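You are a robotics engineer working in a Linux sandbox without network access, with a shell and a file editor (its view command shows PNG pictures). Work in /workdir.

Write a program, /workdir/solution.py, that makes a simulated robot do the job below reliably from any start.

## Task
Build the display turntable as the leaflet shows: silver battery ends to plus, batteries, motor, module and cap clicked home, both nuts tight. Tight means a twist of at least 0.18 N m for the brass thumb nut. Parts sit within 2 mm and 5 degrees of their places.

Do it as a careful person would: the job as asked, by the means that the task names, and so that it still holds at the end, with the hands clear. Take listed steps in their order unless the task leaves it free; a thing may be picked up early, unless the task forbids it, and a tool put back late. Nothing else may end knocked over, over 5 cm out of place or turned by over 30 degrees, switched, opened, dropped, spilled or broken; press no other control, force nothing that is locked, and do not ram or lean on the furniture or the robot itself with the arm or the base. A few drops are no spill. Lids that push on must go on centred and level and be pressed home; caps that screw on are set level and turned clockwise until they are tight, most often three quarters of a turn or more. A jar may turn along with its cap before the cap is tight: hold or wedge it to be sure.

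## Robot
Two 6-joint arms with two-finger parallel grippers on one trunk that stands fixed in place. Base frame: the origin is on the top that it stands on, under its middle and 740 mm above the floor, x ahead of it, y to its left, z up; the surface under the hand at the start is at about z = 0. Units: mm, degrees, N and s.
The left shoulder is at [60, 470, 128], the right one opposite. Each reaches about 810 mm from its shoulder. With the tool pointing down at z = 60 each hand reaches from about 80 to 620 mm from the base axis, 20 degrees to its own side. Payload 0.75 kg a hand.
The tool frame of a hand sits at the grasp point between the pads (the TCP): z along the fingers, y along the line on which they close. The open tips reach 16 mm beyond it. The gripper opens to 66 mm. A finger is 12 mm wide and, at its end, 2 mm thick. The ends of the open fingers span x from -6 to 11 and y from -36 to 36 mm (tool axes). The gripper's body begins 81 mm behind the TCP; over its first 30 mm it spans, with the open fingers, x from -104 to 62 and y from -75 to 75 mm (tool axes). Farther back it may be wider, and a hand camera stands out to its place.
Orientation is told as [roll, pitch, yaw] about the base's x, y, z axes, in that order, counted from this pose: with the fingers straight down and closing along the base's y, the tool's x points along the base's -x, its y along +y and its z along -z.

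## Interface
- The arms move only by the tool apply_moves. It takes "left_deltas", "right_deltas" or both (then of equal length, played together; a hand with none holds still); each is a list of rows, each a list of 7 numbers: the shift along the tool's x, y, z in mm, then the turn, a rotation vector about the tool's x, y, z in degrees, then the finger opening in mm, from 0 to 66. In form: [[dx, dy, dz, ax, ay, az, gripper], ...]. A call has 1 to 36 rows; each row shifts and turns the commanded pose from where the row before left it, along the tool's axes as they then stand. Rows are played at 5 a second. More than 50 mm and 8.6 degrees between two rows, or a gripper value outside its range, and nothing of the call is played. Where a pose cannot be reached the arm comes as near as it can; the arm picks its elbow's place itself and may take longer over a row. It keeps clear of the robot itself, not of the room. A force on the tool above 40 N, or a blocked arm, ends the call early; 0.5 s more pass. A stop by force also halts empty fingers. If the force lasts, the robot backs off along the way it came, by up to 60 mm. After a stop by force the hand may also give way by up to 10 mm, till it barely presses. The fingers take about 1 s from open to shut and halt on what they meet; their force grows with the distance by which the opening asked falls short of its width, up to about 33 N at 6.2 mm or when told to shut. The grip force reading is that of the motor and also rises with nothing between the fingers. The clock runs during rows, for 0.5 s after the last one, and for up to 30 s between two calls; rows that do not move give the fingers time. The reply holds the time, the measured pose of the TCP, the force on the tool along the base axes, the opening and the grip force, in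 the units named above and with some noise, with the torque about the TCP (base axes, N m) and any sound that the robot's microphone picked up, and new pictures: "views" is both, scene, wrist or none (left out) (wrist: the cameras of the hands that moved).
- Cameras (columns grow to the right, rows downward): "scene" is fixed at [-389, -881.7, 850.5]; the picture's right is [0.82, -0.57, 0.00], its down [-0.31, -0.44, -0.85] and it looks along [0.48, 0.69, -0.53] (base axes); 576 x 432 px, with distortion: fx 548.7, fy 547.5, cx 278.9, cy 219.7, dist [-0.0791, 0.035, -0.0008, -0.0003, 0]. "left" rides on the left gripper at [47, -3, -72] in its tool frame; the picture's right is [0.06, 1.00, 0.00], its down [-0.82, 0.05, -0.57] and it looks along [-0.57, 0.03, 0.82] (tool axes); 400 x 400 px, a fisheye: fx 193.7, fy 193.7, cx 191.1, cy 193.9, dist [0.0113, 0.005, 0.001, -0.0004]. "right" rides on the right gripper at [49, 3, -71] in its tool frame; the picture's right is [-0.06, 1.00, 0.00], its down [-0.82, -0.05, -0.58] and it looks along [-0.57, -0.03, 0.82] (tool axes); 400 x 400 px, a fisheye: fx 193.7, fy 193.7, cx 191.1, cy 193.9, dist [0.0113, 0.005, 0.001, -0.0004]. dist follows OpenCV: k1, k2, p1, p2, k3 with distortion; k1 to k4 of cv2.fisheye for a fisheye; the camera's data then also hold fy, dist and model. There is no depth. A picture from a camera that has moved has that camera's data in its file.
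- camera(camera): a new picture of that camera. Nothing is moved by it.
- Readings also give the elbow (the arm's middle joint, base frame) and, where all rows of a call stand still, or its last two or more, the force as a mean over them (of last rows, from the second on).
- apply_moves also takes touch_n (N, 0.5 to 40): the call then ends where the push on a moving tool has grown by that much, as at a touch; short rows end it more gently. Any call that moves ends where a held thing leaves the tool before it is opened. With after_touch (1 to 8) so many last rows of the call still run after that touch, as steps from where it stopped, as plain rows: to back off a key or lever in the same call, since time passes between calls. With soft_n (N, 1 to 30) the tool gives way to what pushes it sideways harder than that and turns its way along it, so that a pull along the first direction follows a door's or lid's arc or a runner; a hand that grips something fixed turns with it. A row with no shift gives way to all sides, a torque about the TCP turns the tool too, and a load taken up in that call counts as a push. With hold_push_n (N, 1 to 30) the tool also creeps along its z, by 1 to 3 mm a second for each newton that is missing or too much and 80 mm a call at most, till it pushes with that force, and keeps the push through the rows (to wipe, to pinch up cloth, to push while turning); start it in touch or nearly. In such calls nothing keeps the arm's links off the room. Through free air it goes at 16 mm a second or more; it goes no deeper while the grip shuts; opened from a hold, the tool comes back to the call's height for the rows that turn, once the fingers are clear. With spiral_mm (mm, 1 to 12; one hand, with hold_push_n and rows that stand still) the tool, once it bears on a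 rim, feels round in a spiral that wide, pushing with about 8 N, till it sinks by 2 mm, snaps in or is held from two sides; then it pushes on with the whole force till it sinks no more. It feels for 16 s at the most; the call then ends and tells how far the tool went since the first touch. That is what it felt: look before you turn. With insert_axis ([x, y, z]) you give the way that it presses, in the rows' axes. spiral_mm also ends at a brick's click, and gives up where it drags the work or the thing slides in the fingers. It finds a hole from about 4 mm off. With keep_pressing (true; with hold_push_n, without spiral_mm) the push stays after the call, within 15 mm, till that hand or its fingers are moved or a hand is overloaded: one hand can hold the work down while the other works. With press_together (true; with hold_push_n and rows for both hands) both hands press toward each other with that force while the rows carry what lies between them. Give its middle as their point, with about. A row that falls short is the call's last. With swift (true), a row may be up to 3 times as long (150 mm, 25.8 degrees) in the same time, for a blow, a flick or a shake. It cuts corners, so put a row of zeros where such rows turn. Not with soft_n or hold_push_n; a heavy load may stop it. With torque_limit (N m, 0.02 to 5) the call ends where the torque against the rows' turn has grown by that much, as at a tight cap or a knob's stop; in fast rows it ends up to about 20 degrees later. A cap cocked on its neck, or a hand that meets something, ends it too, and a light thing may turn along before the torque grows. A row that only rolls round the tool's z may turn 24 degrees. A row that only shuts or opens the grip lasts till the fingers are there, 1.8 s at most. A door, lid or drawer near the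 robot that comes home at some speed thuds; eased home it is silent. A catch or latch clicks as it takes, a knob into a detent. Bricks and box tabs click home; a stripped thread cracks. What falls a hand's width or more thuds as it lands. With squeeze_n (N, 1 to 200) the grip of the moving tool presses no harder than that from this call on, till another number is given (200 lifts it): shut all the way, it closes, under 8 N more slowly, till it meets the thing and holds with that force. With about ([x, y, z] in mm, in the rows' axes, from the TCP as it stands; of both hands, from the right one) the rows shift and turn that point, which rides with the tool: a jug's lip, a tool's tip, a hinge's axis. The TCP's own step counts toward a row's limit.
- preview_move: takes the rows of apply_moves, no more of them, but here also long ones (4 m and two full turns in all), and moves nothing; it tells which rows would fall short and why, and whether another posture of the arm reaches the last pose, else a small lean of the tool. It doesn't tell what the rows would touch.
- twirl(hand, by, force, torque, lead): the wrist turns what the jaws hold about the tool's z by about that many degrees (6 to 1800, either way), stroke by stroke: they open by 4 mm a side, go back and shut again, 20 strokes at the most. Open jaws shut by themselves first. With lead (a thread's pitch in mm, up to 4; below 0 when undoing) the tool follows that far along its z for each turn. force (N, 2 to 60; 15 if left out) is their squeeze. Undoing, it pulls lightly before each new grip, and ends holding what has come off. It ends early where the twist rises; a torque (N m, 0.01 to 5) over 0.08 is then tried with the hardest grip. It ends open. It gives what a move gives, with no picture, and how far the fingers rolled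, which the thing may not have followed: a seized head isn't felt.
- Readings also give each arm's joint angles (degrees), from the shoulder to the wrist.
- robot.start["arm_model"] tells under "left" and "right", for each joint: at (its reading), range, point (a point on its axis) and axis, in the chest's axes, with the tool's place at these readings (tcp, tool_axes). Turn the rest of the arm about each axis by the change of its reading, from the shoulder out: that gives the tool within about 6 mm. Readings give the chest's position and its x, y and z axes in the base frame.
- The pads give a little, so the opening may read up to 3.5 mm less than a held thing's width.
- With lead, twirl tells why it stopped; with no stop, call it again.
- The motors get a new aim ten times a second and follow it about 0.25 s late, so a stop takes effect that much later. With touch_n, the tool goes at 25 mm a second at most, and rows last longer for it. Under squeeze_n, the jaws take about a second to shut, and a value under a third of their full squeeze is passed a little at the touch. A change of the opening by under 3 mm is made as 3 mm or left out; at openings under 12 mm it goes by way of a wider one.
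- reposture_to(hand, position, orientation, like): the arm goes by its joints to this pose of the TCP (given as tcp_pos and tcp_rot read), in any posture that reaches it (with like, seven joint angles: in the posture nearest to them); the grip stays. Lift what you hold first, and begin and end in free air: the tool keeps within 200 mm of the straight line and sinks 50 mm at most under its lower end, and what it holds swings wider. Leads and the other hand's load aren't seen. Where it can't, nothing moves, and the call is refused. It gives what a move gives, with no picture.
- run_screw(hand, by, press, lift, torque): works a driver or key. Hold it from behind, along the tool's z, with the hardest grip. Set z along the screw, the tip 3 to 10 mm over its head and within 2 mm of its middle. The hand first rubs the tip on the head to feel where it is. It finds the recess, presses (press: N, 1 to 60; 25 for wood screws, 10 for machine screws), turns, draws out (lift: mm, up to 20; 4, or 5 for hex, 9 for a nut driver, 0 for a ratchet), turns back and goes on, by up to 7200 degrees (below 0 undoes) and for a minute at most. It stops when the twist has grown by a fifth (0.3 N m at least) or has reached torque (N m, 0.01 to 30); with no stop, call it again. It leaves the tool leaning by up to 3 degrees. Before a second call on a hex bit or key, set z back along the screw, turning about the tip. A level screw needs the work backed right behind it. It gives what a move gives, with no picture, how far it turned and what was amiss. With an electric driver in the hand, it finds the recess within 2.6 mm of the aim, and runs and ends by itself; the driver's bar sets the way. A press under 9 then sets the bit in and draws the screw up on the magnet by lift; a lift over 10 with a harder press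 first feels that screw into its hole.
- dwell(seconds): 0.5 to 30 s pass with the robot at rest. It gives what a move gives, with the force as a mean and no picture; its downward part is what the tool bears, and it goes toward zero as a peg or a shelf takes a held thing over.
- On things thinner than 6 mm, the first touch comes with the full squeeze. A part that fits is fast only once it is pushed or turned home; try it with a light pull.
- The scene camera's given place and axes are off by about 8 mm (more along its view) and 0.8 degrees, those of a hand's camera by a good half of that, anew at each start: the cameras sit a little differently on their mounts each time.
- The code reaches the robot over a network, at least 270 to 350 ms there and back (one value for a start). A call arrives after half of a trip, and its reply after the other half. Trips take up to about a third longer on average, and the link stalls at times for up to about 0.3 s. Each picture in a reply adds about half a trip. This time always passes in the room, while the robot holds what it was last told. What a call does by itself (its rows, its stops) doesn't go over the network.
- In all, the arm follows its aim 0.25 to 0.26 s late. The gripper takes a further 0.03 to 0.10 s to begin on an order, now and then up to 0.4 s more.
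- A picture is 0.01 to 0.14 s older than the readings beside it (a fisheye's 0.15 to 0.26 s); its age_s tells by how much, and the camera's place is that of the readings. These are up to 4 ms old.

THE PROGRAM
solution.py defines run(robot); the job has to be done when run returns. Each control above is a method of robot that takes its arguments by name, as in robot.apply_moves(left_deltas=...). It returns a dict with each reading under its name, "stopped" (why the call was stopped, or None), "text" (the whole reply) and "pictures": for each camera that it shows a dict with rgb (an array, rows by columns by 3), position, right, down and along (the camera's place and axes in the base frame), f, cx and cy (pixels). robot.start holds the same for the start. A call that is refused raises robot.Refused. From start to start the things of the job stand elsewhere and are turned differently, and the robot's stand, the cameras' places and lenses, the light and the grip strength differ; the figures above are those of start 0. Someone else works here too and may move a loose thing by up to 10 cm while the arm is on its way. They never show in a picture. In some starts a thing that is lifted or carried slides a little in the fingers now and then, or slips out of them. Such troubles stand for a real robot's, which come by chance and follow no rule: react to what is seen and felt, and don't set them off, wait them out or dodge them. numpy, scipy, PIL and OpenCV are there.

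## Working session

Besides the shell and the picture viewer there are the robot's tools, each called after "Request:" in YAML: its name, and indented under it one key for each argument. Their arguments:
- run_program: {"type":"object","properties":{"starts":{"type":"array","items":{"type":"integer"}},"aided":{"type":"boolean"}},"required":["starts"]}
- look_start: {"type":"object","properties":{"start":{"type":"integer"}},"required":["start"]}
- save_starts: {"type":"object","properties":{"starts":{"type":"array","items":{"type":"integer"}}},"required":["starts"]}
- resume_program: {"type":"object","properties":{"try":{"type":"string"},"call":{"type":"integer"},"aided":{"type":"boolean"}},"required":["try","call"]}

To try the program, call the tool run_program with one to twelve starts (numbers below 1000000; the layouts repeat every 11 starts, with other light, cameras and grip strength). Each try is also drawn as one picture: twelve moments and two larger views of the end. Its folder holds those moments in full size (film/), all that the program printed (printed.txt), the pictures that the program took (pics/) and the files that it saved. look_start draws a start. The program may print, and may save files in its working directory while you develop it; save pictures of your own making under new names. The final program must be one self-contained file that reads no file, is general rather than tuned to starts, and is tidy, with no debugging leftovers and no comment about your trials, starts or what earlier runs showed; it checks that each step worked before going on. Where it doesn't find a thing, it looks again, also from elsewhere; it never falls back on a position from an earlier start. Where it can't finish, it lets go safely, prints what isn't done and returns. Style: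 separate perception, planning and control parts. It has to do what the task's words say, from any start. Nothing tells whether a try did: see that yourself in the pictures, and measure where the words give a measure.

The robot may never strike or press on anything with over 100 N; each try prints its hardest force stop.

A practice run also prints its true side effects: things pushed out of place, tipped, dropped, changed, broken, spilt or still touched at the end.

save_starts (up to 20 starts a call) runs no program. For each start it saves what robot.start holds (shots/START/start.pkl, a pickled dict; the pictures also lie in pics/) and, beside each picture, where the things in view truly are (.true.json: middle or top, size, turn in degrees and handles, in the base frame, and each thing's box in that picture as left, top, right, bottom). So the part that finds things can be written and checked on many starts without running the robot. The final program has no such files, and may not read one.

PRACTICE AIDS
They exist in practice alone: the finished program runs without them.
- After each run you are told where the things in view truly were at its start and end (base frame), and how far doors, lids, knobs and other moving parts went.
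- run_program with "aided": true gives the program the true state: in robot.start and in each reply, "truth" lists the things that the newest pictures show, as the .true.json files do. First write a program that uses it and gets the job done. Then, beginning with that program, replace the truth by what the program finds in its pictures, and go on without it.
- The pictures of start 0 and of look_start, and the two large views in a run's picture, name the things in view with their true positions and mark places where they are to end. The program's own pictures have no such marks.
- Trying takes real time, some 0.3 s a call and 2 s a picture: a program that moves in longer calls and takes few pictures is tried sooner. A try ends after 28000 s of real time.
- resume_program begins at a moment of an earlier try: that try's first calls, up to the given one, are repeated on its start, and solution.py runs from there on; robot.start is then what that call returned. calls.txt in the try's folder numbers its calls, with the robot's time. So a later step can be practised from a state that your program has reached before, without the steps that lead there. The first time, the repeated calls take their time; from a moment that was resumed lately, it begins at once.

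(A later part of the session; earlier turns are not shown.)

```bash
cd /workdir; cat src/35_finding.py
```

```text
# Large parts first, since they explain what would pass for small ones; look-alikes together.
SEARCH_ORDER = [(PLATTER,), (RED,), (BLUE,), (PLATE,), (WHITE,), (BATTERY,), (MODULE,),
                (YELLOW, NUT, MOTOR), (CAP, BALL)]
CLOSE_RANGE = 115.0


@dataclass
class Blob:
    """A patch of paint in a picture."""
    picture: Picture
    point: np.ndarray
    strength: float

    def at_height(self, height):
        eye = self.picture.eye
        return eye + (self.point - eye) * (height - eye[2]) / (self.point[2] - eye[2])

    def shows_any(self, things):
        """Whether the line of sight to the blob meets one of these things."""
        line = self.at_height(np.arange(-4.0, self.picture.eye[2], 2)[:, None])
        return any(shape.distance(carry(inverse(frame), line)).min() < 3 for shape, frame in things)


def find_blobs(picture, kind, height=16.0):
    """Patches of the paint and the size that a kind of part has."""
    above = picture.eye[2] - height
    scale = max(above / 170, kind.patch / 9)
    points, pixels = picture.plan(picture.eye, [2.6 * above] * 2, height, scale)
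    paint = picture.paint(kind.paint, pixels) * picture.shows(pixels)
    radius = kind.patch / scale
    inner = cv2.GaussianBlur(np.float32(paint), (0, 0), 0.5 * radius)
    around = [cv2.warpAffine(inner, np.c_[np.eye(2), 1.8 * radius * way[:2]], inner.shape[::-1])
              for way in circle(8)]
    strength = inner - np.max([a + b for a, b in zip(around[:4], around[4:])], 0) / 2
    peaks = (inner == cv2.dilate(inner, np.ones((2 * int(radius) + 1,) * 2))) & (strength > 0.25)
    return [Blob(picture, point, float(value)) for point, value in zip(points[peaks], strength[peaks])]


def likeness(kind, frame, picture, paints=None):
    """How well the picture shows a kind's paints where they would be: up to 1."""
    value, from_below = 1.0, carry(inverse(frame), picture.eye)[2] < kind.height
    for paint in paints or kind.spots:
        pixels = picture.project(carry(frame, kind.spots[paint]))[None]
        shown = picture.shows(pixels)
        share = picture.paint(paint, pixels)[shown].mean() if shown.any() else 0.25
        value *= max(0.4 + 0.6 * min(share / 0.65, 1), 0.8 * from_below)
    return value


def doubt(kind, across, along, tilt, yaw):
    """The spread for a fit of a kind of part; turns that do not show get none."""
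    return (across, across, along, 0.01 if kind in (BATTERY, BALL) else tilt,
            0.01 if kind is BALL else tilt, 0.01 if kind.symmetry == 24 else yaw)


def unrolled(kind, rotation):
    """A battery's roll about its own axis means nothing, so its y is taken to be level."""
    axis = rotation[:, 0]
    return turn(Z * heading(axis)) @ turn(Y * (angle_between(axis, Z) - 90)) if kind is BATTERY else rotation


def rest_poses(workplace, kind, blob):
    """Poses in which a part may stand if that blob is its patch, each with how unsure it is.

    A part stands upright, or leans on the mat's edge.
    """
    patch = kind.patch_middle
    yaws = [0] if kind.is_round else range(0, 360, 24)

    def resting(rotation, floor):
        rotation = unrolled(kind, rotation)
        lowest = (kind.shape.skin @ rotation[2]).min() if rotation[2, 2] < 0.9999 else 0
        return pose(rotation, blob.at_height(floor - lowest + rotation[2] @ patch) - rotation @ patch)

    local = carry(inverse(workplace.mat), blob.point)[:2]
    beyond = abs(local) - BOARD_SIZE / 2
    floors = [floor for floor, sign in ((BOARD_TOP, 1), (0.0, -1)) if sign * beyond.max() < 14]
    poses = [(resting(turn(Z * yaw), floor), doubt(kind, 4, 1.5, 0.3, 12))
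             for floor in floors for yaw in yaws]
    for axis in (0, 1):
        if -10 < beyond[axis] < kind.radius + 10 and beyond[1 - axis] < kind.radius and kind is not BALL:
            hinge = np.cross(Z, workplace.mat[:3, axis] * np.sign(local[axis]))
            steepest = min(np.arcsin(min(BOARD_TOP / (0.85 * kind.radius), 1)) / RAD, 52)
            for tilt in np.arange(steepest, 0.4 * steepest, -13):
                poses += [(resting(turn(hinge * tilt) @ turn(Z * yaw), 0.0), doubt(kind, 4, 2, 7, 12))
                          for yaw in yaws]
    return poses


def search_reaches(kind, point, picture):
    """How far in pixels each round of a fit looks for the edges of a part that is about at that point."""
    pixel = length(point - picture.eye) / picture.focal[0]
    return np.clip(np.array([4, 3, 2, 1.4, 1, 0.8]) * np.clip(kind.patch / 12 / pixel, 0.4, 1.6), 0.8, 7)


def footing(workplace, kind, frame, is_level):
    """How well the ground would bear a part at that pose: up to 1."""
    touch = ramp(abs(workplace.from_ground(carry(frame, kind.shape.skin)).min()), 9, 3.5)
    return touch * (0.6 + 0.4 * ramp(abs(workplace.from_ground(frame[None, :3, 3])[0]), 6, 3) if is_level else 0.93)


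def recognise(workplace, kind, blob, pictures):
    """The part of that kind whose pose best explains a blob."""
    poses = rest_poses(workplace, kind, blob)
    looks = [likeness(kind, guess, blob.picture) for guess, _ in poses]
    parts = []
    for (guess, spread), look in zip(poses, looks):
        if look > max(looks) - 0.25 or kind.is_round:
            fit = fit_shape(kind.shape, guess, pictures, spread, search_reaches(kind, blob.point, blob.picture))
            score = fit.score * max(likeness(kind, fit.pose, picture) for picture in pictures)
            score *= ramp(blob.strength, -0.1, 0.55) * footing(workplace, kind, fit.pose, tilt_of(guess) < 1)
            parts.append(Part(kind, fit.pose, score))
    return max(parts, key=lambda part: part.score)


def sight(workplace, kind, pictures, known, spot):
    """Parts of one kind that pictures seem to show, apart from the known things."""
    blobs = [blob for picture in pictures for blob in find_blobs(picture, kind)
             if workplace.could_lie_at(blob.point)
             and (spot is None or length((blob.point - spot)[:2]) < CLOSE_RANGE)]
    blobs.sort(key=lambda blob: -blob.strength / length(blob.point - blob.picture.eye))
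    tried, parts = [], []
    for blob in blobs:
        again = sum(length(blob.point - point) < kind.patch + 6 for point in tried)
        if again < 2 and len(tried) < (20 if kind is BALL else 10) and not blob.shows_any(known):
            tried.append(blob.point)
            parts.append(recognise(workplace, kind, blob, [blob.picture] if spot is None else pictures))
    return [part for part in parts if part.score > 0.35]


def take_stock(workplace, pictures, kinds, spot=None):
    """The loose parts of these kinds that pictures show.

    Pictures that one arm took of one spot are used together; else each is judged by itself.
    """
    found, unjudged = [], list(SEARCH_ORDER)
    for group in SEARCH_ORDER:
        unjudged.remove(group)
        if set(group) & set(kinds):
            later = [kind for other in unjudged if set(other) & set(kinds) for kind in other]
            others = [part for part in workplace.loose if part.kind not in (*group, *later)]
            known = workplace.assembly() + workplace.furniture() + [
                (part.kind.shape, part.pose) for part in others + found]
            parts = [part for kind in group if workplace.needed(kind)
                     for part in sight(workplace, kind, pictures, known, spot)]
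            for part in sorted(parts, key=lambda part: -part.score):
                if not any(part.overlaps(other) for other in found if other.kind in group):
                    found.append(part)
    return found


def unexplained_patches(workplace, kind, pictures):
    """Points clear of known things at which two pictures show a kind's paint, with those pictures.

    The plainest come first.
    """
    blobs = [blob for picture in pictures for height in (16.0, 60.0) if picture.eye[2] > height + 60
             for blob in find_blobs(picture, kind, height)]
    lines = [blob.at_height(np.arange(0.0, 125)[:, None]) for blob in blobs]
    patches = []
    for (a, line), (b, other) in itertools.combinations(zip(blobs, lines), 2):
        apart = np.linalg.norm(line - other, axis=1)
        point = (line + other)[apart.argmin()] / 2
        if (apart.min() < 3 + 0.3 * kind.patch and workplace.could_lie_at(point)
                and angle_between(point - a.picture.eye, point - b.picture.eye) > 12
                and workplace.room(point[None])[0] > 0):
            farthest = max(length(point - blob.picture.eye) for blob in (a, b))
            patches.append((a.strength * b.strength / farthest, point, [a.picture, b.picture]))
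    chosen = []
    for _, point, views in sorted(patches, key=lambda patch: -patch[0]):
        if all(length(point - other) > kind.patch + 6 for other, _ in chosen):
            chosen.append((point, views))
    return chosen


def attitudes(kind):
    """Rotations in which a fallen part may lie, evenly spread. Only small parts turn over."""
    step = np.clip(400 / kind.radius, 9, 22.5)
    for tilt in np.arange(0, 1 if kind is BALL else 181 if kind.radius < 20 else 37, step):
        for way in np.linspace(0, 360, max(round(360 / step * np.sin(tilt * RAD)), 1), endpoint=False):
            for yaw in [0] if kind.is_round else range(0, 360, 24):
                yield unrolled(kind, turn(Z * way) @ turn(Y * tilt) @ turn(Z * yaw))


def find_strays(workplace, kind, pictures, spot=None):
    """A list with a part that has fallen over or onto something, or an empty one. This search is slow."""
    patches = [(point, views) for point, views in unexplained_patches(workplace, kind, pictures)
               if spot is None or length((point - spot)[:2]) < CLOSE_RANGE]
    parts, spread = [], doubt(kind, 5, 5, 9, 12)
    for point, views in patches[:3] or ([] if spot is None else [(spot, pictures)]):
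        reaches = search_reaches(kind, point, views[0])

        def judged(guess, reaches):
            fit = fit_shape(kind.shape, guess, views, spread, reaches, workplace.assembly())
            sunk = np.mean(workplace.distance(carry(fit.pose, kind.shape.skin)) < -2.5)
            looks = np.mean([likeness(kind, fit.pose, view) for view in views])
            return Part(kind, fit.pose, fit.score * looks * ramp(sunk, 0.3, 0.05) * ramp(fit.points, 20, 50))

        middles = [(rotation, kind.patch_middle if rotation[2, 2] > 0.5 else kind.height / 2 * Z)
                   for rotation in attitudes(kind)]
        rough = [judged(pose(rotation, point - rotation @ middle), reaches[:3:2]) for rotation, middle in middles]
        parts += [judged(part.pose, reaches) for part in sorted(rough, key=lambda part: -part.score)[:12]]
    log("  strays", [(p.position.round().tolist(), round(tilt_of(p.pose)), round(p.score, 2)) for p in sorted(parts, key=lambda part: -part.score)[:3]])
    return sorted((part for part in parts if part.score > 0.4), key=lambda part: part.score)[-1:]


def track(part, picture, between_fingers=False):
    """Brings a part's pose up to date; tells whether the picture shows it about where it was.

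    Between the fingers it may be too dark or hidden for that, and a faint sign of it will do.
    """
    fit = fit_shape(part.kind.shape, part.pose, [picture], doubt(part.kind, 2.5, 0.4, 0.6, 5))
    score = fit.score * (0.8 if part.has_tumbled else likeness(part.kind, fit.pose, picture, [part.kind.paint]))
    log("  track", gap(part.pose, fit.pose), fit.score, score, fit.points)
    found = score > 0.28 and length(gap(part.pose, fit.pose)[:3]) < 4
    if found:
        part.pose = fit.pose
    return found or (between_fingers and (fit.score > 0.2 or fit.points < 25))


def shows_hole(part, picture):
    """Whether a picture shows a hole in the middle of a part's underside."""
    place = fit_shape(part.kind.shape, part.pose, [picture], (2, 2, 2, 4, 1, 0.01)).pose
    inner, outer = (picture.grey(carry(place, points)) for points in (disc(3.6), 7 * circle(24)))
    log("  hole", inner.min(), np.percentile(outer, (10, 30, 50)))
    return inner.min() < 0.6 * np.percentile(outer, 30)


def glitter(point, picture):
    """How well a picture shows the bright and dark flecks of a steel ball at that point: up to 1."""
    return ramp(np.log(picture.grey(point + disc(3.2)) + 8).std(), 0.05, 0.13)


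def squared_up(kind, held):
    """A part's pose in the hand once the closing jaws have brought it into line."""
    closing = held[1, :3]
    rotation = held[:3, :3] @ turn_between(kind.face(closing), closing)
    middle = carry(inverse(held), Fingers.PAD) * Z
    return pose(rotation, carry(held, middle) * (X + Z) - rotation @ middle)


def fit_in_hand(kind, held, pictures, spread, starts, reaches=(2.5, 2, 1.4, 1, 0.8)):
    """The best fit of a part between the jaws, from these shifts (x, z) of a pose in the hand."""
    views, pads = [picture.from_hand() for picture in pictures], shift(*Fingers.PAD)
    return max((fit_shape(kind.marks or kind.shape, held, views, spread, reaches,
                          start=shift(x, 0, z) @ held, pivot=pads) for x, z in starts),
               key=lambda fit: fit.score)


def find_grasp(kind, expected, pictures):
    """How a part sits between the jaws that have just closed on it."""
    swing = 0.1 if kind.marks else 1
    return fit_in_hand(kind, expected, pictures, (1, 0.3, 0.5, swing / 2, swing, swing),
                       [(0, 0), (2, 0), (-2, 0)]).pose


def find_slide(kind, held, pictures):
    """The new pose of a part that has slid along the fingers or swung between them, or None."""
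    if kind is BALL:  # it mirrors whatever is near, and its seat is wide
        return None
    firm = fit_in_hand(kind, held, pictures, (0.05, 0.05, 0.05, 0.05, 0.05, 0.05), [(0, 0)], (0.8,))
    slid = fit_in_hand(kind, held, pictures, (0.3, 0.2, 4, 0.1, 0.1 if kind.marks else 8, 0.3),
                       [(0, z) for z in (0, 2.5, 5, 7.5, -3)])
    way = gap(held, slid.pose)
    log("  inhand", way, firm.score, slid.score)
    clearly = slid.score > max(firm.score + 0.14, 0.4) and (length(way[:3]) > 1.5 or length(way[3:]) > 4)
    return slid.pose if clearly else None


def refit_chassis(workplace, pictures, hiders=()):
    """The fit of the chassis to newer pictures, from where it was."""
    shape, place = workplace.landmark()
    hiders = [*(thing for thing in workplace.assembly() if thing[0] is not shape), *hiders]
    fit = fit_shape(shape, place, pictures, (2, 2, 0.3, 0.1, 0.1, 1 if shape is not PLATTER.shape else 0.1),
                    hiders=hiders)
    log("  chassis", gap(place, fit.pose), fit.score, fit.points)
    fit.pose = levelled(fit.pose @ inverse(place) @ workplace.chassis)
    return fit


def find_post(post, place, picture, hiders):
    """The level step by which a picture shows a post to be off its place; zero if it does not show it."""
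    fit = max((fit_shape(post, place, [picture], (2, 2, 0.1, 0.01, 0.01, 0.01), (2.5, 2, 1.4, 1, 0.8), hiders,
                         start=moved(place, step)) for step in (0 * X, *(1.5 * circle(4)))),
              key=lambda fit: fit.score)
    log("  post", (fit.pose - place)[:3, 3], fit.score, fit.points)
    return (fit.pose - place)[:3, 3] * (X + Y) * (fit.score > 0.33 and fit.points > 24)


def find_in_seat(workplace, kind, seat, pictures, play):
    """The six-vector by which a part is off its seat, or None if the pictures do not show it there.

    `play` is how far over the seat it may stand.
    """
    place = workplace.chassis @ seat
    fit = max((fit_shape(kind.shape, moved(place, up * Z), pictures, doubt(kind, 2, 2, 3, 4),
                         hiders=workplace.assembly()) for up in np.arange(0, play + 1, 3)),
              key=lambda fit: fit.score)
    if kind is BALL:
        score = 0.5 * min(glitter(carry(place, kind.patch_middle), picture) for picture in pictures)
    else:
        score = fit.score * max(likeness(kind, fit.pose, picture) for picture in pictures)
    log("  seated", gap(place, fit.pose), fit.score, score / max(fit.score, 1e-3), fit.points)
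    return gap(place, fit.pose) if score > 0.25 else None


def square_turn(square, frame, pictures):
    """How a square is turned on a round part that is at that pose."""
    fits = [fit_shape(square, frame @ spin(yaw), pictures, (1, 1, 1, 0.3, 0.3, 10), (2, 1.4, 1, 0.8))
            for yaw in range(0, 90, 15)]
    log("  square", [(round(f.score, 2), round(heading(f.pose[:3, 0]) % 90, 1)) for f in fits])
    return spin(heading((inverse(frame) @ max(fits, key=lambda fit: fit.score).pose)[:3, 0]))
```

```bash
cd /workdir; cat src/40_planning.py
```

```text
# =====================================================================================
# Planning
# =====================================================================================

PAD = Fingers.PAD
LEANS = (0, 7, -7, 14, -14, 21, -21, 28, -28, 36, -36, 45, -45, 55, -55)
HAND_BODY = np.array([(x, y, -78.0) for x in np.linspace(-104, 66, 11) for y in np.linspace(-75, 75, 9)]
                     + [(x, y, z) for x in (-104, 80) for y in (-75, 0, 75) for z in (-115, -170)]
                     + [(x, y, -62.0) for x in (35, 50, 65) for y in (-18, 0, 18)])
# Small turns of the hand about its pads, which a part follows as the jaws close.
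SKEWS = [shift(*PAD) @ pose(turn((x, 0, z))) @ shift(*-PAD)
         for x, z in itertools.product((0, 15, -15), repeat=2)][1:]
RELAY_COST = 5.0


@lru_cache
def hand_points(opening):
    """Points on the hand, and the room that each needs."""
    points = np.vstack([Fingers(opening).surface(), HAND_BODY])
    return points, np.clip(1.0 + 0.07 * (Fingers.TIP_Z - points[:, 2]), 1.0, 8.0)


def hand_clearance(workplace, hand, opening, but=None):
    points, room = hand_points(round(opening))
    return float((workplace.distance(carry(hand, points), but) - room).min())


def widest_opening(workplace, hand, width, margins, but=None):
    """A part's width with the first of these margins that leaves the fingers clear."""
    openings = [min(width + margin, 66) for margin in margins]
    return next((opening for opening in openings if hand_clearance(workplace, hand, opening, but) > 2.5),
                openings[-1])


def elbow_room(workplace, arm, joints):
    return workplace.from_wall(arm.chain.elbow_corners(joints)).min() - 14


def posture(workplace, arm, hand):
    """The joint angles for a pose, or None if it is out of reach or the elbow has no room."""
    joints = arm.solve(hand)
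    return joints if joints is not None and elbow_room(workplace, arm, joints) > 0 else None


def outward(arm, point):
    return unit((point - arm.chain.shoulder) * (X + Y))


def roll_of(arm, hand):
    """How far a hand is turned from the arm's own direction."""
    return wrap(heading(np.cross(hand[:3, 1], Z)) - heading(outward(arm, hand[:3, 3])))


def aimed(arm, point, offset, roll, lean=(0, 0, 0)):
    """The pose of a hand that points down, rolled and leant, with a point at that offset from it."""
    rotation = turn(lean) @ turn(Z * (heading(outward(arm, point)) + roll)) @ POINTING_DOWN
    return pose(rotation, point - rotation @ offset)


def swerve(workplace, point, berth):
    """The level step that takes a point so far from the robot's mast and pedestals, and the wall."""
    step = -max(berth + 40 - workplace.from_wall(point), 0) * Y
    for shape, frame in ROBOT_BODY:
        offset = (point - frame[:3, 3]) * (X + Y)
        step = step + max(berth + shape.skin[:, 0].max() - length(offset), 0) * unit(offset + 60 * X)
    return step


def rest_pose(arm):
    return pose(POINTING_DOWN, arm.chain.shoulder + (280, -30 * np.sign(arm.chain.shoulder[1]), 92))


def viewpoint(workplace, arm, point, offset, roll, lean=(0, 0, 0)):
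    """A clear pose that is as near as can be to the aimed one, or None."""
    changes = itertools.product((0, 8, -8, 16, -16, 24, -24, 32, 40), (0, 30, -30), (0, 25, 50))
    for tip, swing, back in sorted(changes, key=lambda c: abs(c[0]) + 0.5 * abs(c[1]) + 0.6 * c[2]):
        hand = aimed(arm, point, offset + back * Z, roll + swing, lean + tip * np.cross(outward(arm, point), Z))
        if (arm.chain.stretch(hand) < 0.97 and hand_clearance(workplace, hand, 66) > 10
                and posture(workplace, arm, hand) is not None and not arm.meets_own_body(hand)):
            return hand
    return None


def survey_points(workplace, stagger):
    """Points of the bench to look at, in rows across the mat."""
    points = []
    for row, y in enumerate(np.arange(-400, 560, 180) + 90 * stagger):
        xs = np.array([-170, -10, 140]) + 45 * stagger
        points += [carry(workplace.mat, (x, y, BOARD_TOP)) for x in xs[::(-1) ** row]
                   if abs(y) > 130 or x < -80]
    return points


def grip_of(kind, yaw, lean):
    """The hand's pose in a part's frame."""
    height = kind.tips + 7 * abs(np.sin(lean * RAD)) + (Fingers.TIP_Z - PAD[2]) * np.cos(lean * RAD)
    height += (0.4 * kind.height - height) * ramp(abs(lean), 100, 130)
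    return spin(yaw) @ shift(0, 0, height) @ pitch(lean) @ pose(POINTING_DOWN) @ shift(*-PAD)


def way_out(part, grip):
    """The way up along the faces by which a part is gripped, for each mm of height."""
    normal = part.pose[:3, :3] @ part.kind.face(grip[:3, 1])
    return (Z - normal[2] * normal) / (1 - normal[2] ** 2)


def strain(arm, hand):
    """A quick measure of how awkward a pose is for an arm."""
    stretch = arm.chain.stretch(moved(hand, 20 * Z))
    if stretch > 0.988:
        return np.inf
    roll = roll_of(arm, hand)
    return ((max(stretch - 0.89, 0) / 0.05) ** 2 + (angle_between(hand[:3, 2], -Z) / 16) ** 2
            + (roll / 150) ** 2 + (max(abs(roll) - 140, 0) / 15) ** 2)


def crowding(workplace, arm, hand, opening, but=None, slack=0.0):
    """A measure of how near the hand comes to other things; infinite if it cannot be there."""
    raised, clearance = moved(hand, 20 * Z), hand_clearance(workplace, hand, opening, but)
    joints = posture(workplace, arm, raised) if clearance > -slack else None
    if (joints is None or arm.solve(hand) is None
            or any(arm.meets_own_body(moved(hand, up * Z)) for up in (0, 22, 45))):
        return np.inf
    rooms = np.array([clearance / 2, hand_clearance(workplace, raised, opening, but) / 12,
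                      elbow_room(workplace, arm, joints) / 25])
    mishaps = sum(abs(gap(hand, other)).max() < 12 for other in workplace.mishaps)
    return np.maximum(1 - rooms, 0) ** 2 @ (3, 6, 6) + 2 * mishaps


def easiest(workplace, arm, hands, opening, but=None, slack=0.0):
    """The cost of the best of these poses of the hand, and that pose or None."""
    best = np.inf, None
    for cost, hand in sorted(((strain(arm, hand), hand) for hand in hands), key=lambda item: item[0]):
        if cost >= best[0]:
            break
        cost += crowding(workplace, arm, hand, opening, but, slack)
        if cost < best[0]:
            best = cost, hand
    return best


def turns_of(target, symmetry):
    return [target @ spin(k * 360 / symmetry) for k in range(symmetry)]


@dataclass
class Carry:
    """A way to take a part somewhere: to its seat or, for another grip, to one of some stopovers."""
    cost: float = np.inf
    grip: np.ndarray = None
    stopovers: list = None


def grip_groups(kind, symmetry):
    """Leans with their grips, in groups that a target with that symmetry does not tell apart."""
    yaws = np.arange(kind.grip_turns) * 360 / kind.grip_turns
    count = len(yaws) if kind.length else len(yaws) // symmetry
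    return [(lean, [grip_of(kind, yaw, lean) for yaw in yaws[first::count]])
            for lean in LEANS for first in range(count)]


def plan_carry(workplace, arm, part, targets, bound=np.inf, but=None, groups=None):
    """The grip with which an arm best takes a part to one of these poses."""
    kind, best, but = part.kind, Carry(bound), but or part
    options = []
    for lean, grips in groups or grip_groups(kind, len(targets)):
        takes, puts = [part.pose @ grip for grip in grips], [target @ grips[0] for target in targets]
        width, putting = kind.span(grips[0]), min(strain(arm, hand) for hand in puts)
        for skewed in (False, True) if len(grips) == 1 and not groups else (False,):
            hands = [takes[0] @ skew for skew in SKEWS] if skewed else takes
            oddness = (lean / 20) ** 2 + 2 * (width > kind.width) + 4 * skewed
            options.append((oddness + putting + min(strain(arm, hand) for hand in hands), oddness, width, hands, puts))
    for least, oddness, width, takes, puts in sorted(options, key=lambda option: option[0]):
        if least >= best.cost:
            break
        taking, hand = easiest(workplace, arm, takes, width + 9, but)
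        if taking < best.cost:
            cost = oddness + taking + easiest(workplace, arm, puts, width + 6, but)[0]
            if cost < best.cost:
                best = Carry(cost, inverse(part.pose) @ hand)
    return best if best.grip is not None else Carry()


def free_spots(workplace, part, arms):
    """Level places before the robot with room for a part; those that suit these arms come first."""
    radius, spots = max(part.kind.radius, 16), []
    for x, y in itertools.product(np.arange(115, 480, 12), np.arange(-300, 301, 15)):
        floors = workplace.floor((x, y, 0) + (radius + 6) * circle(16))
        spot = np.array([x, y, floors[0]])
        cost = sum(strain(arm, aimed(arm, spot, 20 * Z, 0)) for arm in arms) + (y / 400) ** 2
        if np.ptp(floors) == 0 and cost < np.inf and workplace.could_lie_at(spot + radius * X):
            room = workplace.room(spot + disc(radius) + 6 * Z, part).min()
            if room > 7:
                spots.append((cost + 3 * (1 - room / 40) ** 2 + (length(swerve(workplace, spot, 135)) / 55) ** 2, spot))
    chosen = []
    for _, spot in sorted(spots, key=lambda item: item[0]):
        if all(length(spot - other) > 30 for other in chosen):
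            chosen.append(spot)
    return [shift(*spot) for spot in chosen]


def plan_righting(workplace, arm, part):
    """How a part that has tumbled is tipped onto its foot, or else laid where that can be done."""
    best, kind, spots = Carry(), part.kind, free_spots(workplace, part, [arm])[:3]
    for yaw in np.arange(kind.grip_turns) * 360 / kind.grip_turns:
        x_up, y_up, z_up = (part.pose @ spin(yaw))[2, :3]
        if abs(y_up) > 0.3 or x_up > 0.3:
            continue
        tilt = heading((z_up, -x_up)) % 360
        groups = [(lean / 2, [grip_of(kind, yaw + side, wrap(sign * (lean - tilt)))])
                  for lean in LEANS for side, sign in ((0, 1), (180, -1))]
        for spot in spots:
            facing = spot @ spin(heading(-outward(arm, spot[:3, 3])))
            standing = [turned @ kind.tipped(26, yaw) for turned in turns_of(spot, 24)]
            lying, askew, inverted = (
                [facing @ spin(aside) @ kind.tipped(angle, yaw) for aside in asides] for angle, asides in (
                    (np.clip(tilt, 90, 102), (0, 30, -30)), (np.clip(tilt, 90, 102), (60, -60, 90, -90, 120, -120)),
                    (180, (0, 30, -30))))
            for detour, targets in zip(np.array([0, 3, 6, 10]) * RELAY_COST, (standing, lying, askew, inverted)):
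                way = plan_carry(workplace, arm, part, targets, best.cost - detour, groups=groups)
                if way.grip is not None:
                    best = Carry(way.cost + detour, way.grip, targets)
    return best


def plan_delivery(workplace, arm, arms, part, targets):
    """How an arm best starts a part on its way to one of these poses, straight or by way of a stopover."""
    if part.has_tumbled:
        return plan_righting(workplace, arm, part)
    best = plan_carry(workplace, arm, part, targets)
    for second in arms:
        for spot in free_spots(workplace, part, {arm, second})[:3] if best.cost > RELAY_COST + 1 else ():
            bound = best.cost - RELAY_COST
            last = plan_carry(workplace, second, Part(part.kind, spot), targets, bound, part)
            if last.cost < bound:
                stopovers = turns_of(spot, 24)
                first = plan_carry(workplace, arm, part, stopovers, bound - last.cost)
                if first.cost < np.inf:
                    best = Carry(first.cost + last.cost + RELAY_COST, first.grip, stopovers)
    return best


def within_reach(workplace, arm, hand):
    """That pose, or else one that the arm can take: nearer, farther from the shoulder, or less leant."""
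    away = outward(arm, hand[:3, 3])
    for _ in range(60):
        joints = arm.solve(hand)
        if arm.chain.stretch(hand) > 0.985:
            hand = moved(hand, -4 * away)
        elif joints is None and arm.chain.stretch(hand) > 0.6:
            hand = pose(turn_between(hand[:3, 2], hand[:3, 2] - 0.15 * Z) @ hand[:3, :3], hand[:3, 3])
        elif joints is None or elbow_room(workplace, arm, joints) < 8:
            hand = moved(hand, 8 * away)
        else:
            break
    return hand


def loaded_clearance(workplace, arm, hand, opening):
    """How clear of everything a hand and what it holds would be at that pose."""
    if arm.load is None:
        return hand_clearance(workplace, hand, opening)
    skin = carry(hand @ arm.held, arm.load.shape.skin)
    return min(hand_clearance(workplace, hand, arm.width), workplace.distance(skin).min())


def detours(workplace, arm, ends):
    """Lists of stops from one pose to another: ever higher, then also ever wider of the robot."""
    low, high = sorted(end[2, 3] for end in ends)
    for berth, height in itertools.product((0, 145, 200), np.arange(low, high + 170, 20)):
        legs = []
        for end in ends:
            up, aside = max(height - end[2, 3], 0) * Z, swerve(workplace, end[:3, 3], berth)
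            steps = [up] * int(up[2] > 3) + [up + aside] * int(aside.any())
            legs.append([within_reach(workplace, arm, moved(end, step)) for step in steps])
        yield legs[0] + legs[1][::-1] + [ends[1]]


def plan_travel(workplace, arm, goal, opening):
    """Joint angles along the first way to a pose that keeps the hand and its load clear.

    Away from its ends a way should have 22 mm of room. The share of that which it has is its ease.
    """
    ends = (arm.hand, goal)
    at_ends = min(loaded_clearance(workplace, arm, end, opening) for end in ends) - 1
    least, best = min(at_ends - 4, 0), (0.15, None)
    for way in filter(None, map(arm.route, detours(workplace, arm, ends))):
        ease = 1.0
        for joints in way:
            hand = arm.calibration.hand(joints)
            aside = min(length((hand - end)[:2, 3]) + length(gap(hand, end)[3:]) for end in ends)
            wanted, room = min(at_ends + 0.5 * aside, 22), loaded_clearance(workplace, arm, hand, opening)
            ease = min(ease, (room - least) / (wanted - least), 1.3 + elbow_room(workplace, arm, joints) / 8)
            if ease < best[0]:
                break
        if ease == 1:
            return way
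        best = max(best, (ease, way), key=lambda item: item[0])
    log("  tight travel", 100 * best[0], ends[0][:3, 3], goal[:3, 3], min(elbow_room(workplace, arm, q) for q in best[1] or [arm.joints]), min(loaded_clearance(workplace, arm, arm.calibration.hand(q), opening) for q in best[1] or [arm.joints]), at_ends)
    if best[1] is None:
        raise Trouble(f"the {arm.side} arm finds no clear way to {goal[:3, 3].round()}")
    return best[1]
```

```bash
cd /workdir; cat src/50_control.py src/60_crew.py
```

```text
# =====================================================================================
# Control
# =====================================================================================

class Arm:
    """One arm with its hand. Poses are true ones, as far as the calibration knows them.

    The joints are springs with friction: each stays put while the motor's aim is within a dead
    band. A turn of the aim also shakes the wrist a little, so the last of a way is made of shifts.
    """

    STIFFNESS = np.array([90.0, 250.0, 220.0, 45.0, 86.0, 20.0]) * RAD  # N m per degree
    BORNE = 5.5  # N: an upward force that is more than the joints' friction

    def __init__(self, robot, side):
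        self.robot, self.side = robot, side
        self.chain = Chain(robot.start, side)
        self.heard = ""
        self._take(robot.start)
        self._forget_aim()
        self.load = self.held = None  # the kind of part in the hand, and its pose there
        self.opening = float(np.clip(self.width, 0, 66))
        mount = inverse(self.chain.forward(self.joints)) @ camera_pose(robot.start["pictures"][side])
        self.calibration = Calibration(self.chain, mount)

    # ---- state

    @property
    def hand(self):
        return self.calibration.hand(self.joints)

    def _take(self, reply):
        side = self.side
        rotation = Rotation.from_euler("xyz", reply[side + "_tcp_rot"], degrees=True).as_matrix()
        coarse = np.array(reply[side + "_joint angles"], float)[JOINTS]
        tool = self.chain.base @ pose(rotation @ POINTING_DOWN, reply[side + "_tcp_pos"])
        self.joints = self.chain.refine(tool, coarse)
        self.width = reply[side + "_gripper_width"]
        self.force = np.array(reply.get(side + "_mean force") or reply[side + "_force"], float)
        self.torque = np.array(reply[side + "_torque"], float)
        self.heard += str(reply.get("heard") or "")
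        self.reply = reply

    def _forget_aim(self):
        """After a stop the motors' aim is only known to be about where the arm is."""
        self.aim, self.knows_aim = self.chain.holding(self.joints), False

    def miss(self, goal, point):
        """The way from a point of the tool to where it would be at that pose."""
        return carry(goal, point) - carry(self.hand, point)

    @property
    def span(self):
        """The load's width between the jaws."""
        return self.load.span(inverse(self.held))

    def has_lost_load(self):
        return self.load is not None and self.width < 0.5 * self.span

    def check_hold(self):
        if self.has_lost_load():
            raise Trouble(f"the {self.load.name} has slipped out")

    def picture(self):
        return Picture(self.reply["pictures"][self.side], self.joints, self.width, self.calibration)

    def solve(self, frame, seed=None):
        """The readings at which the hand truly is at that pose, or None if out of reach."""
        joints = self.chain.inverse(frame, None if seed is None else seed + self.calibration.zeros)
        if joints is None:
            return None
        joints = joints - self.calibration.zeros
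        low, high = self.chain.limits.T
        return joints if ((joints > low + 3) & (joints < high - 3)).all() else None

    def jacobian(self, point):
        return self.chain.jacobian(self.joints + self.calibration.zeros, point)[0]

    # ---- calls to the robot

    def play(self, aims, opening=None, still=1, look=False):
        """Sends the motors' aim through these joint angles; returns a picture if asked to."""
        self.opening = self.opening if opening is None else float(np.clip(opening, 0, 66))
        steps, here, frame = [], self.aim, self.chain.forward(self.aim)
        for aim in aims:
            whole = gap(frame, self.chain.forward(aim))
            count = int(max(length(whole[:3]) / 44, length(whole[3:]) / 7.8, abs(aim - here).max() / 7.8)) + 1
            for joints in np.linspace(here, aim, count + 1)[1:]:
                step = gap(frame, self.chain.forward(joints))
                steps.append(np.r_[step[:3].round(1), step[3:].round(2)])  # as the robot rounds them
                frame = frame @ nudge(steps[-1])
            here = aim
        self._send(steps + [np.zeros(6)] * still, self.chain.refine(frame, here), look)
        return self.picture() if look else None

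    def roll(self, angle, rate=23.0, still=1, **options):
        """Turns the last joint alone, by at most `rate` degrees a row; clockwise is positive."""
        count = int(abs(angle) / rate) + 1
        stride = round(angle / count, 2)
        aim = self.chain.refine(self.chain.forward(self.aim) @ spin(count * stride),
                                self.aim + count * stride * self.chain.clockwise)
        self._send([np.r_[0, 0, 0, stride * Z]] * count + [np.zeros(6)] * still, aim, **options)

    def _send(self, steps, aim, look=False, **options):
        rows = [[*map(float, step), self.opening] for step in steps]
        for first in range(0, len(rows), 36):
            views = "wrist" if look and first + 36 >= len(rows) else "none"
            self._take(self.robot.apply_moves(
                **{self.side + "_deltas": rows[first:first + 36]}, views=views, **options))
            if self.reply["stopped"] or "short" in self.reply["text"]:
                self._forget_aim()
                raise Stopped(f"the {self.side} arm stopped: {self.reply['stopped'] or 'out of reach'}")
        self.aim = aim

    def reposture(self, joints):
        """Goes to these joint angles in a way that leaves the motors' aim exactly known."""
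        tool = inverse(self.chain.base) @ self.chain.forward(joints)
        angles = Rotation.from_matrix(tool[:3, :3] @ POINTING_DOWN).as_euler("xyz", degrees=True)
        self._take(self.robot.reposture_to(
            hand=self.side, position=tool[:3, 3].tolist(), orientation=angles.tolist(),
            like=np.insert(joints, 2, 0.0).tolist()))
        self.aim, self.knows_aim = np.array(joints), True

    def meets_own_body(self, frame):
        """Asks the robot whether a pose close to the arm's pedestal is barred."""
        inward = (self.chain.shoulder - frame[:3, 3]) * (X + Y)
        joints = self.solve(moved(frame, 4 * unit(inward))) if length(inward) < 235 else None
        if joints is None:
            return False
        row = [*map(float, gap(self.chain.forward(self.aim), self.chain.forward(joints))), 66.0]
        return "no clear posture" in self.robot.preview_move(**{self.side + "_deltas": [row]})["text"]

    def set_opening(self, opening):
        self.play([], opening, still=2)

    def look(self):
        return self.play([], still=2, look=True)

    # ---- free moves

    def route(self, stops, stride=28.0):
        """Joint angles along a smooth way round the shoulder through these poses, or None."""
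        way = [self.joints]
        for stop in stops:
            start, end = way[-1], self.solve(stop)
            if end is None:
                return None
            ends = [self.calibration.hand(q)[:3, 3] - self.chain.shoulder for q in (start, end)]
            polar = np.array([(length(v[:2]), heading(v) * RAD, v[2]) for v in ends])
            count = int(max(length(ends[1] - ends[0]) / stride, abs(end - start)[3:].max() / 6.5)) + 1
            for even in np.arange(1, count + 1) / count:
                share = even - 0.6 * np.sin(2 * np.pi * even) / (2 * np.pi) * (count > 3)
                radius, bearing, height = polar[0] + share * (polar[1] - polar[0])
                blend = start + share * (end - start)
                position = self.chain.shoulder + (radius * np.cos(bearing), radius * np.sin(bearing), height)
                joints = self.solve(pose(self.calibration.hand(blend)[:3, :3], position), blend)
                way.append(blend if joints is None else joints)
        return way[1:]

    def follow(self, way, opening=None, look=False):
        return self.play([self.chain.holding(joints) for joints in way], opening, 3 if look else 1, look)

    def go(self, goal, opening=None, look=False, stride=28.0):
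        way = self.route([goal], stride)
        if way is None:
            raise Trouble(f"the {self.side} arm cannot reach {goal[:3, 3].round()}")
        return self.follow(way, opening, look)

    def rise(self, height, look=False, way=Z):
        """Lifts the hand in a straight line, as far as the arm reaches."""
        start, zeros, joints, aims = self.hand, self.calibration.zeros, self.joints, []
        for up in np.linspace(0, height, int(height / 8) + 2)[1:]:
            higher = moved(start, up * way)
            if self.chain.stretch(higher) > 0.993:
                break
            joints = self.chain.refine(higher, joints + zeros) - zeros
            aims.append(self.chain.holding(joints, joints - self.joints))
        return self.play(aims, still=3 if look else 1, look=look)

    # ---- fine moves

    def align(self, goal, point):
        """Turns all joints so that the hand, and above all a point of it, comes to a pose close by.

        They are left ready to go on downward.
        """
        twist = turn_of(goal[:3, :3] @ self.hand[:3, :3].T)
        motion = np.linalg.solve(self.jacobian(point), np.r_[self.miss(goal, point), twist])
        sinking = np.linalg.solve(self.jacobian(point), np.r_[-10 * Z, 0, 0, 0]) * (0, 1, 1, 0, 0, 0)
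        self.play([self.chain.holding(self.joints + motion, way) for way in (motion, motion, sinking)])

    def glide(self, step, point):
        """Moves a point of the tool by a small step, without a turn of the aim.

        The waist's aim is taken across its dead band for that, or else to the middle of it.
        The straighter the arm is, the less of a step along it is made at once.
        """
        swing, command = self.jacobian(point)[:3, 0], self.chain.forward(self.aim)
        lead = (command - self.chain.forward(self.joints))[:3, 3] @ unit(swing)
        aside, radial = step @ unit(swing), np.cross(unit(swing), Z)
        most = 12 * (1 - self.chain.stretch(command))
        step = step + radial * (np.clip(step @ radial, -most, most) - step @ radial)
        if abs(aside) < 0.25:
            slack = -lead - aside
        else:
            slack = np.sign(aside) * max(self.chain.WAIST_FRICTION * length(swing) - np.sign(aside) * lead, 0)
        self.play([self.chain.refine(moved(command, step + slack * unit(swing)), self.aim)])

    def descend(self, goal, point, height, steering=0.55, stride=2.5, way=Z):
        """Lets a point of the tool sink to some height over its place, unless something bears it.

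        `steering` is the share of its error beside that way up that each step makes good.
        Returns the height that it is at.
        """
        miss, lag = self.miss(goal, point), 0.0
        while -miss[2] > height + 0.6 and "snap" not in self.heard:
            down = np.clip(-miss[2] - height, 1.2, stride)
            self.glide(steering * (miss - miss[2] * way) - down * way, point)
            before, miss = miss, self.miss(goal, point)
            shortfall = 0.4 * down - (miss - before)[2]
            lag = max(lag + shortfall, 0)
            log("     glide", -miss, turn_of(self.hand[:3, :3] @ goal[:3, :3].T), self.force, lag, self.heard)
            if lag > 3.4 or (shortfall > 0 and self.force[2] > self.BORNE):
                break
        return -miss[2]

    def approach(self, goal, point, start, end, way=Z):
        """Lines the hand up at one height over a pose, and comes down to another."""
        self.heard = ""
        self.align(moved(goal, start * way), point)
        return self.descend(goal, point, end, way=way)

    def relax(self, opening=None):
        self.play([self.chain.holding(self.joints)], opening, still=1 if opening is None else 2)

    def bear_down(self, goal, point, force):
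        """Has a point of the tool push straight down and give way sideways, turned as at that pose."""
        jacobian = self.jacobian(point)
        upright = np.linalg.solve(jacobian, np.r_[0, 0, 0, turn_of(goal[:3, :3] @ self.hand[:3, :3].T)])
        lead = jacobian[2] * -force / (1000 * RAD * self.STIFFNESS)
        sinking = np.linalg.solve(jacobian, np.r_[-Z, 0, 0, 0])
        self.play([self.chain.holding(self.joints + upright, sinking) + lead])

    def push(self, goal, point, limit, lowest=-4.5):
        """Pushes down ever harder, till something clicks or it holds against that force.

        Returns the height of a point of the tool over its place; it is taken no lower than `lowest`.
        """
        force, stalled, height = 6.0, 0, -self.miss(goal, point)[2]
        while stalled < 2 and height > lowest and "snap" not in self.heard:
            self.bear_down(goal, point, force)
            before, height = height, -self.miss(goal, point)[2]
            log("     push", force, -self.miss(goal, point), turn_of(self.hand[:3, :3] @ goal[:3, :3].T), self.force, self.heard)
            if before - height < 1.0:
                stalled += force >= limit
                force = min(force + 5, limit)
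        return height
class Crew:
    """Both arms in the workplace: one works while the other keeps out of its way."""

    def __init__(self, robot):
        self.arms = [Arm(robot, side) for side in ("left", "right")]
        self.workplace = None

    def nearest(self, point):
        return min(self.arms, key=lambda arm: length(point - arm.chain.shoulder))

    def get_clear(self, arm, opening):
        """Lifts a hand till it is in free air, with its fingers as they are and at that opening."""
        widest = max(opening, arm.width)
        heights = np.arange(0, 121, 15)
        height = next((up for up in heights if loaded_clearance(
            self.workplace, arm, moved(arm.hand, up * Z), widest) > (4 if arm.knows_aim else 15)), heights[-1])
        if height:
            arm.rise(height)
        if not arm.knows_aim:
            arm.reposture(arm.aim)

    def move(self, arm, goal, opening=None, look=False):
        opening = arm.opening if opening is None else opening
        self.get_clear(arm, opening)
        return arm.follow(plan_travel(self.workplace, arm, goal, opening), opening, look)

    def park(self, arm):
        if length((arm.hand - rest_pose(arm))[:3, 3]) > 50:
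            self.move(arm, rest_pose(arm))

    def travel(self, arm, goal, opening=None, look=False):
        for other in self.arms:
            if other is not arm:
                self.park(other)
        return self.move(arm, goal, opening, look)

    def view(self, arm, point, offset, roll, lean=(0, 0, 0)):
        """A list with a picture of a point, or an empty one if the arm cannot get there."""
        hand = viewpoint(self.workplace, arm, point, np.array(offset, float), roll, np.array(lean, float))
        try:
            return [] if hand is None else [self.travel(arm, hand, 66, look=True)]
        except Trouble as trouble:
            log("  no view", trouble)
            return []

    def close_views(self, arm, point, distance):
        """Pictures of a point from two sides, with the hand about so far from it."""
        roll = np.clip(roll_of(arm, arm.hand), -90, 90)
        offsets = [(30, 0, distance), (0, 0, distance - 15)] if distance > 100 else [(0, 0, distance), (10, 0, distance - 15)]
        pictures = self.view(arm, point, offsets[0], roll)
        for side in (-np.copysign(1, roll), np.copysign(1, roll)):
            if len(pictures) < 2:
                pictures += self.view(arm, point, offsets[1], roll + 85 * side)
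        if not pictures:
            raise Trouble(f"the {arm.side} arm gets no view of {point.round()}")
        return pictures


class Scout:
    """Takes the cameras round the workplace and keeps the knowledge of it up to date."""

    # Views of the chassis that tell most about an arm: roll, distance and lean.
    CALIBRATION_VIEWS = [(0, 150, (0, 0, 0)), (70, 140, (0, 0, 0)), (140, 140, (0, 0, 0)),
                         (30, 170, (0, 14, 0)), (0, 130, (20, 0, 0)), (0, 130, (-20, 0, 0)),
                         (-30, 120, (0, -24, 0)), (-70, 140, (0, 0, 0)), (-140, 140, (0, 0, 0))]

    def __init__(self, crew):
        self.crew = crew
        self.staggers = itertools.cycle((0.0, 1.0, -1.0, 0.5))

    @property
    def workplace(self):
        return self.crew.workplace

    def get_bearings(self):
        """Calibrates both arms on the chassis and gives them one frame."""
        left, right = self.crew.arms
        for arm in (left, right):
            self._learn_fingers(arm, arm.picture())
            arm.reposture(arm.solve(rest_pose(arm)))
        for arm in (right, left):
            self._calibrate(arm)
        right.chain.relocate(left.calibration.chassis @ inverse(right.calibration.chassis))

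    @staticmethod
    def _learn_fingers(arm, picture):
        fit = find_fingers(picture)
        if fit:
            arm.calibration.add_fingers(picture, fit)
            arm.calibration.solve()

    def _calibrate(self, arm):
        calibration, side = arm.calibration, np.sign(arm.chain.shoulder[1])
        self._learn_fingers(arm, arm.play([], 66, still=3, look=True))
        for x, y in ((340, 90), (330, 20), (260, 60), (400, 160), (260, 160)):
            hand = aimed(arm, np.array([x, y * side, BOARD_TOP]), (35, 0, 200), 25 * side)
            while arm.chain.stretch(hand) > 0.97:
                hand = moved(hand, -10 * outward(arm, hand[:3, 3]))
            picture = arm.go(hand, look=True)
            fit = search_chassis(picture, chassis_guesses(picture))
            if fit:
                break
        else:
            raise Trouble(f"the {arm.side} hand's camera does not find the chassis")
        calibration.add_chassis(picture, fit)
        calibration.solve()
        for roll, distance, lean in self.CALIBRATION_VIEWS:
            self.crew.workplace = Workplace(calibration.chassis)
            for picture in self.crew.view(arm, carry(calibration.chassis, DECK * Z), (35, 0, distance), roll, lean):
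                if not calibration.finger_views:
                    self._learn_fingers(arm, picture)
                    picture.locate(calibration)
                fit = (search_chassis(picture, [calibration.chassis])
                       or search_chassis(picture, chassis_guesses(picture)))
                if fit:
                    calibration.add_chassis(picture, fit)
                    calibration.solve()
        log("calibrated", arm.side, calibration.values, len(calibration.chassis_views), len(calibration.finger_views))
        if len(calibration.chassis_views) < 4 or not calibration.finger_views:
            raise Trouble(f"the {arm.side} arm could not be calibrated")
        self.crew.workplace = Workplace(calibration.chassis)
        if arm.side == "right":
            self.crew.park(arm)

    def survey(self):
        """Looks over the whole bench for the parts that are still needed; returns the pictures."""
        stagger = next(self.staggers)
        points, pictures = survey_points(self.workplace, stagger), []
        for arm in self.crew.arms:
            share = [point for point in points if self.crew.nearest(point) is arm]
            for point in share[::1 if arm.side == "left" else -1]:
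                pictures += self.crew.view(arm, point, (20, 0, 155), 60 * stagger)
        self.workplace.loose = []
        self.workplace.note(take_stock(self.workplace, pictures, [kind for kind, _ in LEAFLET]))
        log("SURVEY", len(pictures), [(p.kind.name, p.position.round().tolist(), round(p.score, 2)) for p in self.workplace.loose])
        return pictures

    def hunt(self, kind):
        """Searches the whole bench for a kind of part, however it lies."""
        pictures = self.survey()
        if not self.workplace.candidates(kind):
            self.workplace.note(find_strays(self.workplace, kind, pictures))

    def look_around(self, kind, point):
        """Searches the surroundings of a point for a kind of part, however it lies."""
        arm, pictures = self.crew.nearest(point), []
        for roll in (-110, 0, 110):
            pictures += self.crew.view(arm, point, (-10, 0, 125), roll)
        self.workplace.note(take_stock(self.workplace, pictures, [kind]))
        if sum(part.score > 0.45 for part in self.workplace.candidates(kind)) < self.workplace.needed(kind):
            self.workplace.note(find_strays(self.workplace, kind, pictures, point))

    def inspect(self, arm, part):
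        """Takes a close look at a part and its neighbours; returns the part as it is now."""
        workplace, kind, spot = self.workplace, part.kind, part.middle
        pictures = self.crew.close_views(arm, part.position + kind.height * Z, kind.viewing_distance)
        kinds = {other.kind for other in workplace.loose if length(other.middle - spot) < 220}
        found = take_stock(workplace, pictures, kinds, spot)
        log("  inspect", arm.side, [(p.kind.name, p.position.round(1).tolist(), round(tilt_of(p.pose)), round(p.score, 2)) for p in found])

        def is_it(other):
            return other.kind is kind and length((other.middle - spot)[:2]) < 30

        workplace.forget(part)
        workplace.note([other for other in found if not is_it(other)])
        same = list(filter(is_it, found))
        score = max((other.score for other in same), default=0)
        if score < 0.55 and not (same and kind is BALL):
            same += [stray for stray in find_strays(workplace, kind, pictures, spot) if stray.score > score + 0.06]
        best = max(same, key=lambda other: other.score, default=None)
        if best:
            workplace.note([best])
        elif not any(other.kind is kind or other.overlaps(part) for other in found) and part.score > 0.45:
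            self.look_around(kind, spot)
        if not best or not is_it(best):
            raise Trouble(f"the {kind.name} is not where it was seen")
        if kind is PLATTER:
            best.pose = best.pose @ square_turn(SQUARE_HOLE, best.pose, pictures)
        if kind is CAP:
            self._tell_ends(arm, best, pictures)
        return best

    def _tell_ends(self, arm, part, pictures):
        """Finds out which end of a part is the underside, by looking for its hole."""
        reverse = shift(0, 0, part.kind.height) @ pose(turn(X * 180))
        is_lying = 65 < tilt_of(part.pose) < 115
        away = outward(arm, part.position)
        if part.pose[:3, 2] @ (away if is_lying else -Z) < 0:
            part.pose = part.pose @ reverse
        if is_lying:
            pictures = self.crew.view(arm, part.position, (-25, 0, 35), wrap(heading(part.pose[:3, 2]) - heading(away)))
        if not any(shows_hole(part, picture) for picture in pictures):
            part.pose = part.pose @ reverse

    def check_chassis(self, pictures, hiders=()):
        """Follows small shifts of the chassis; tells whether it may still be about where it was."""
        fit = refit_chassis(self.workplace, pictures, hiders)
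        if fit.score > 0.42 and fit.points > 120:
            self.workplace.move_chassis(fit.pose)
        return fit.score > 0.22 or fit.points < 200

    def sight_seat(self, arm, seat, picture):
        """Brings the chassis's pose up to date from a picture that a loaded hand took over a seat."""
        kind, workplace = arm.load, self.workplace
        hiders = [(kind.shape, picture.hand @ arm.held)]
        if kind is not PLATE and not self.check_chassis([picture], hiders):
            raise Misfit("the chassis is not where it was")
        if kind.post:
            step = find_post(kind.post, workplace.chassis @ seat, picture, hiders)
            workplace.move_chassis(moved(workplace.chassis, step))

    def find_chassis_again(self):
        centre = carry(self.workplace.chassis, DECK * Z)
        for picture in self.crew.view(self.crew.nearest(centre), centre, (35, 0, 190), 0):
            fit = search_chassis(picture, [self.workplace.chassis, *chassis_guesses(picture)])
            if fit:
                self.workplace.move_chassis(levelled(fit.pose))

    def seat_error(self, arm, kind, seat, play=0.0):
        """The six-vector by which a part is off its seat, or None if a close look does not show it there."""
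        top = carry(self.workplace.chassis @ seat, kind.height * Z)
        pictures = self.crew.close_views(arm, top, kind.viewing_distance)
        if not kind.is_large:
            self.check_chassis(pictures, [(kind.shape, self.workplace.chassis @ seat)])
        return find_in_seat(self.workplace, kind, seat, pictures, play)

    def shaft_turn(self):
        """How the square that takes the platter is turned on the chassis."""
        gear = next(part for part in self.workplace.built if part.kind is RED)
        top = carry(gear.pose, 48 * Z)
        pictures = self.crew.close_views(self.crew.nearest(top), top, 32)
        self.check_chassis(pictures)
        square = gear.pose @ square_turn(SQUARE_SHAFT, gear.pose, pictures)
        return spin(heading((inverse(self.workplace.chassis) @ square)[:3, 0]))
```

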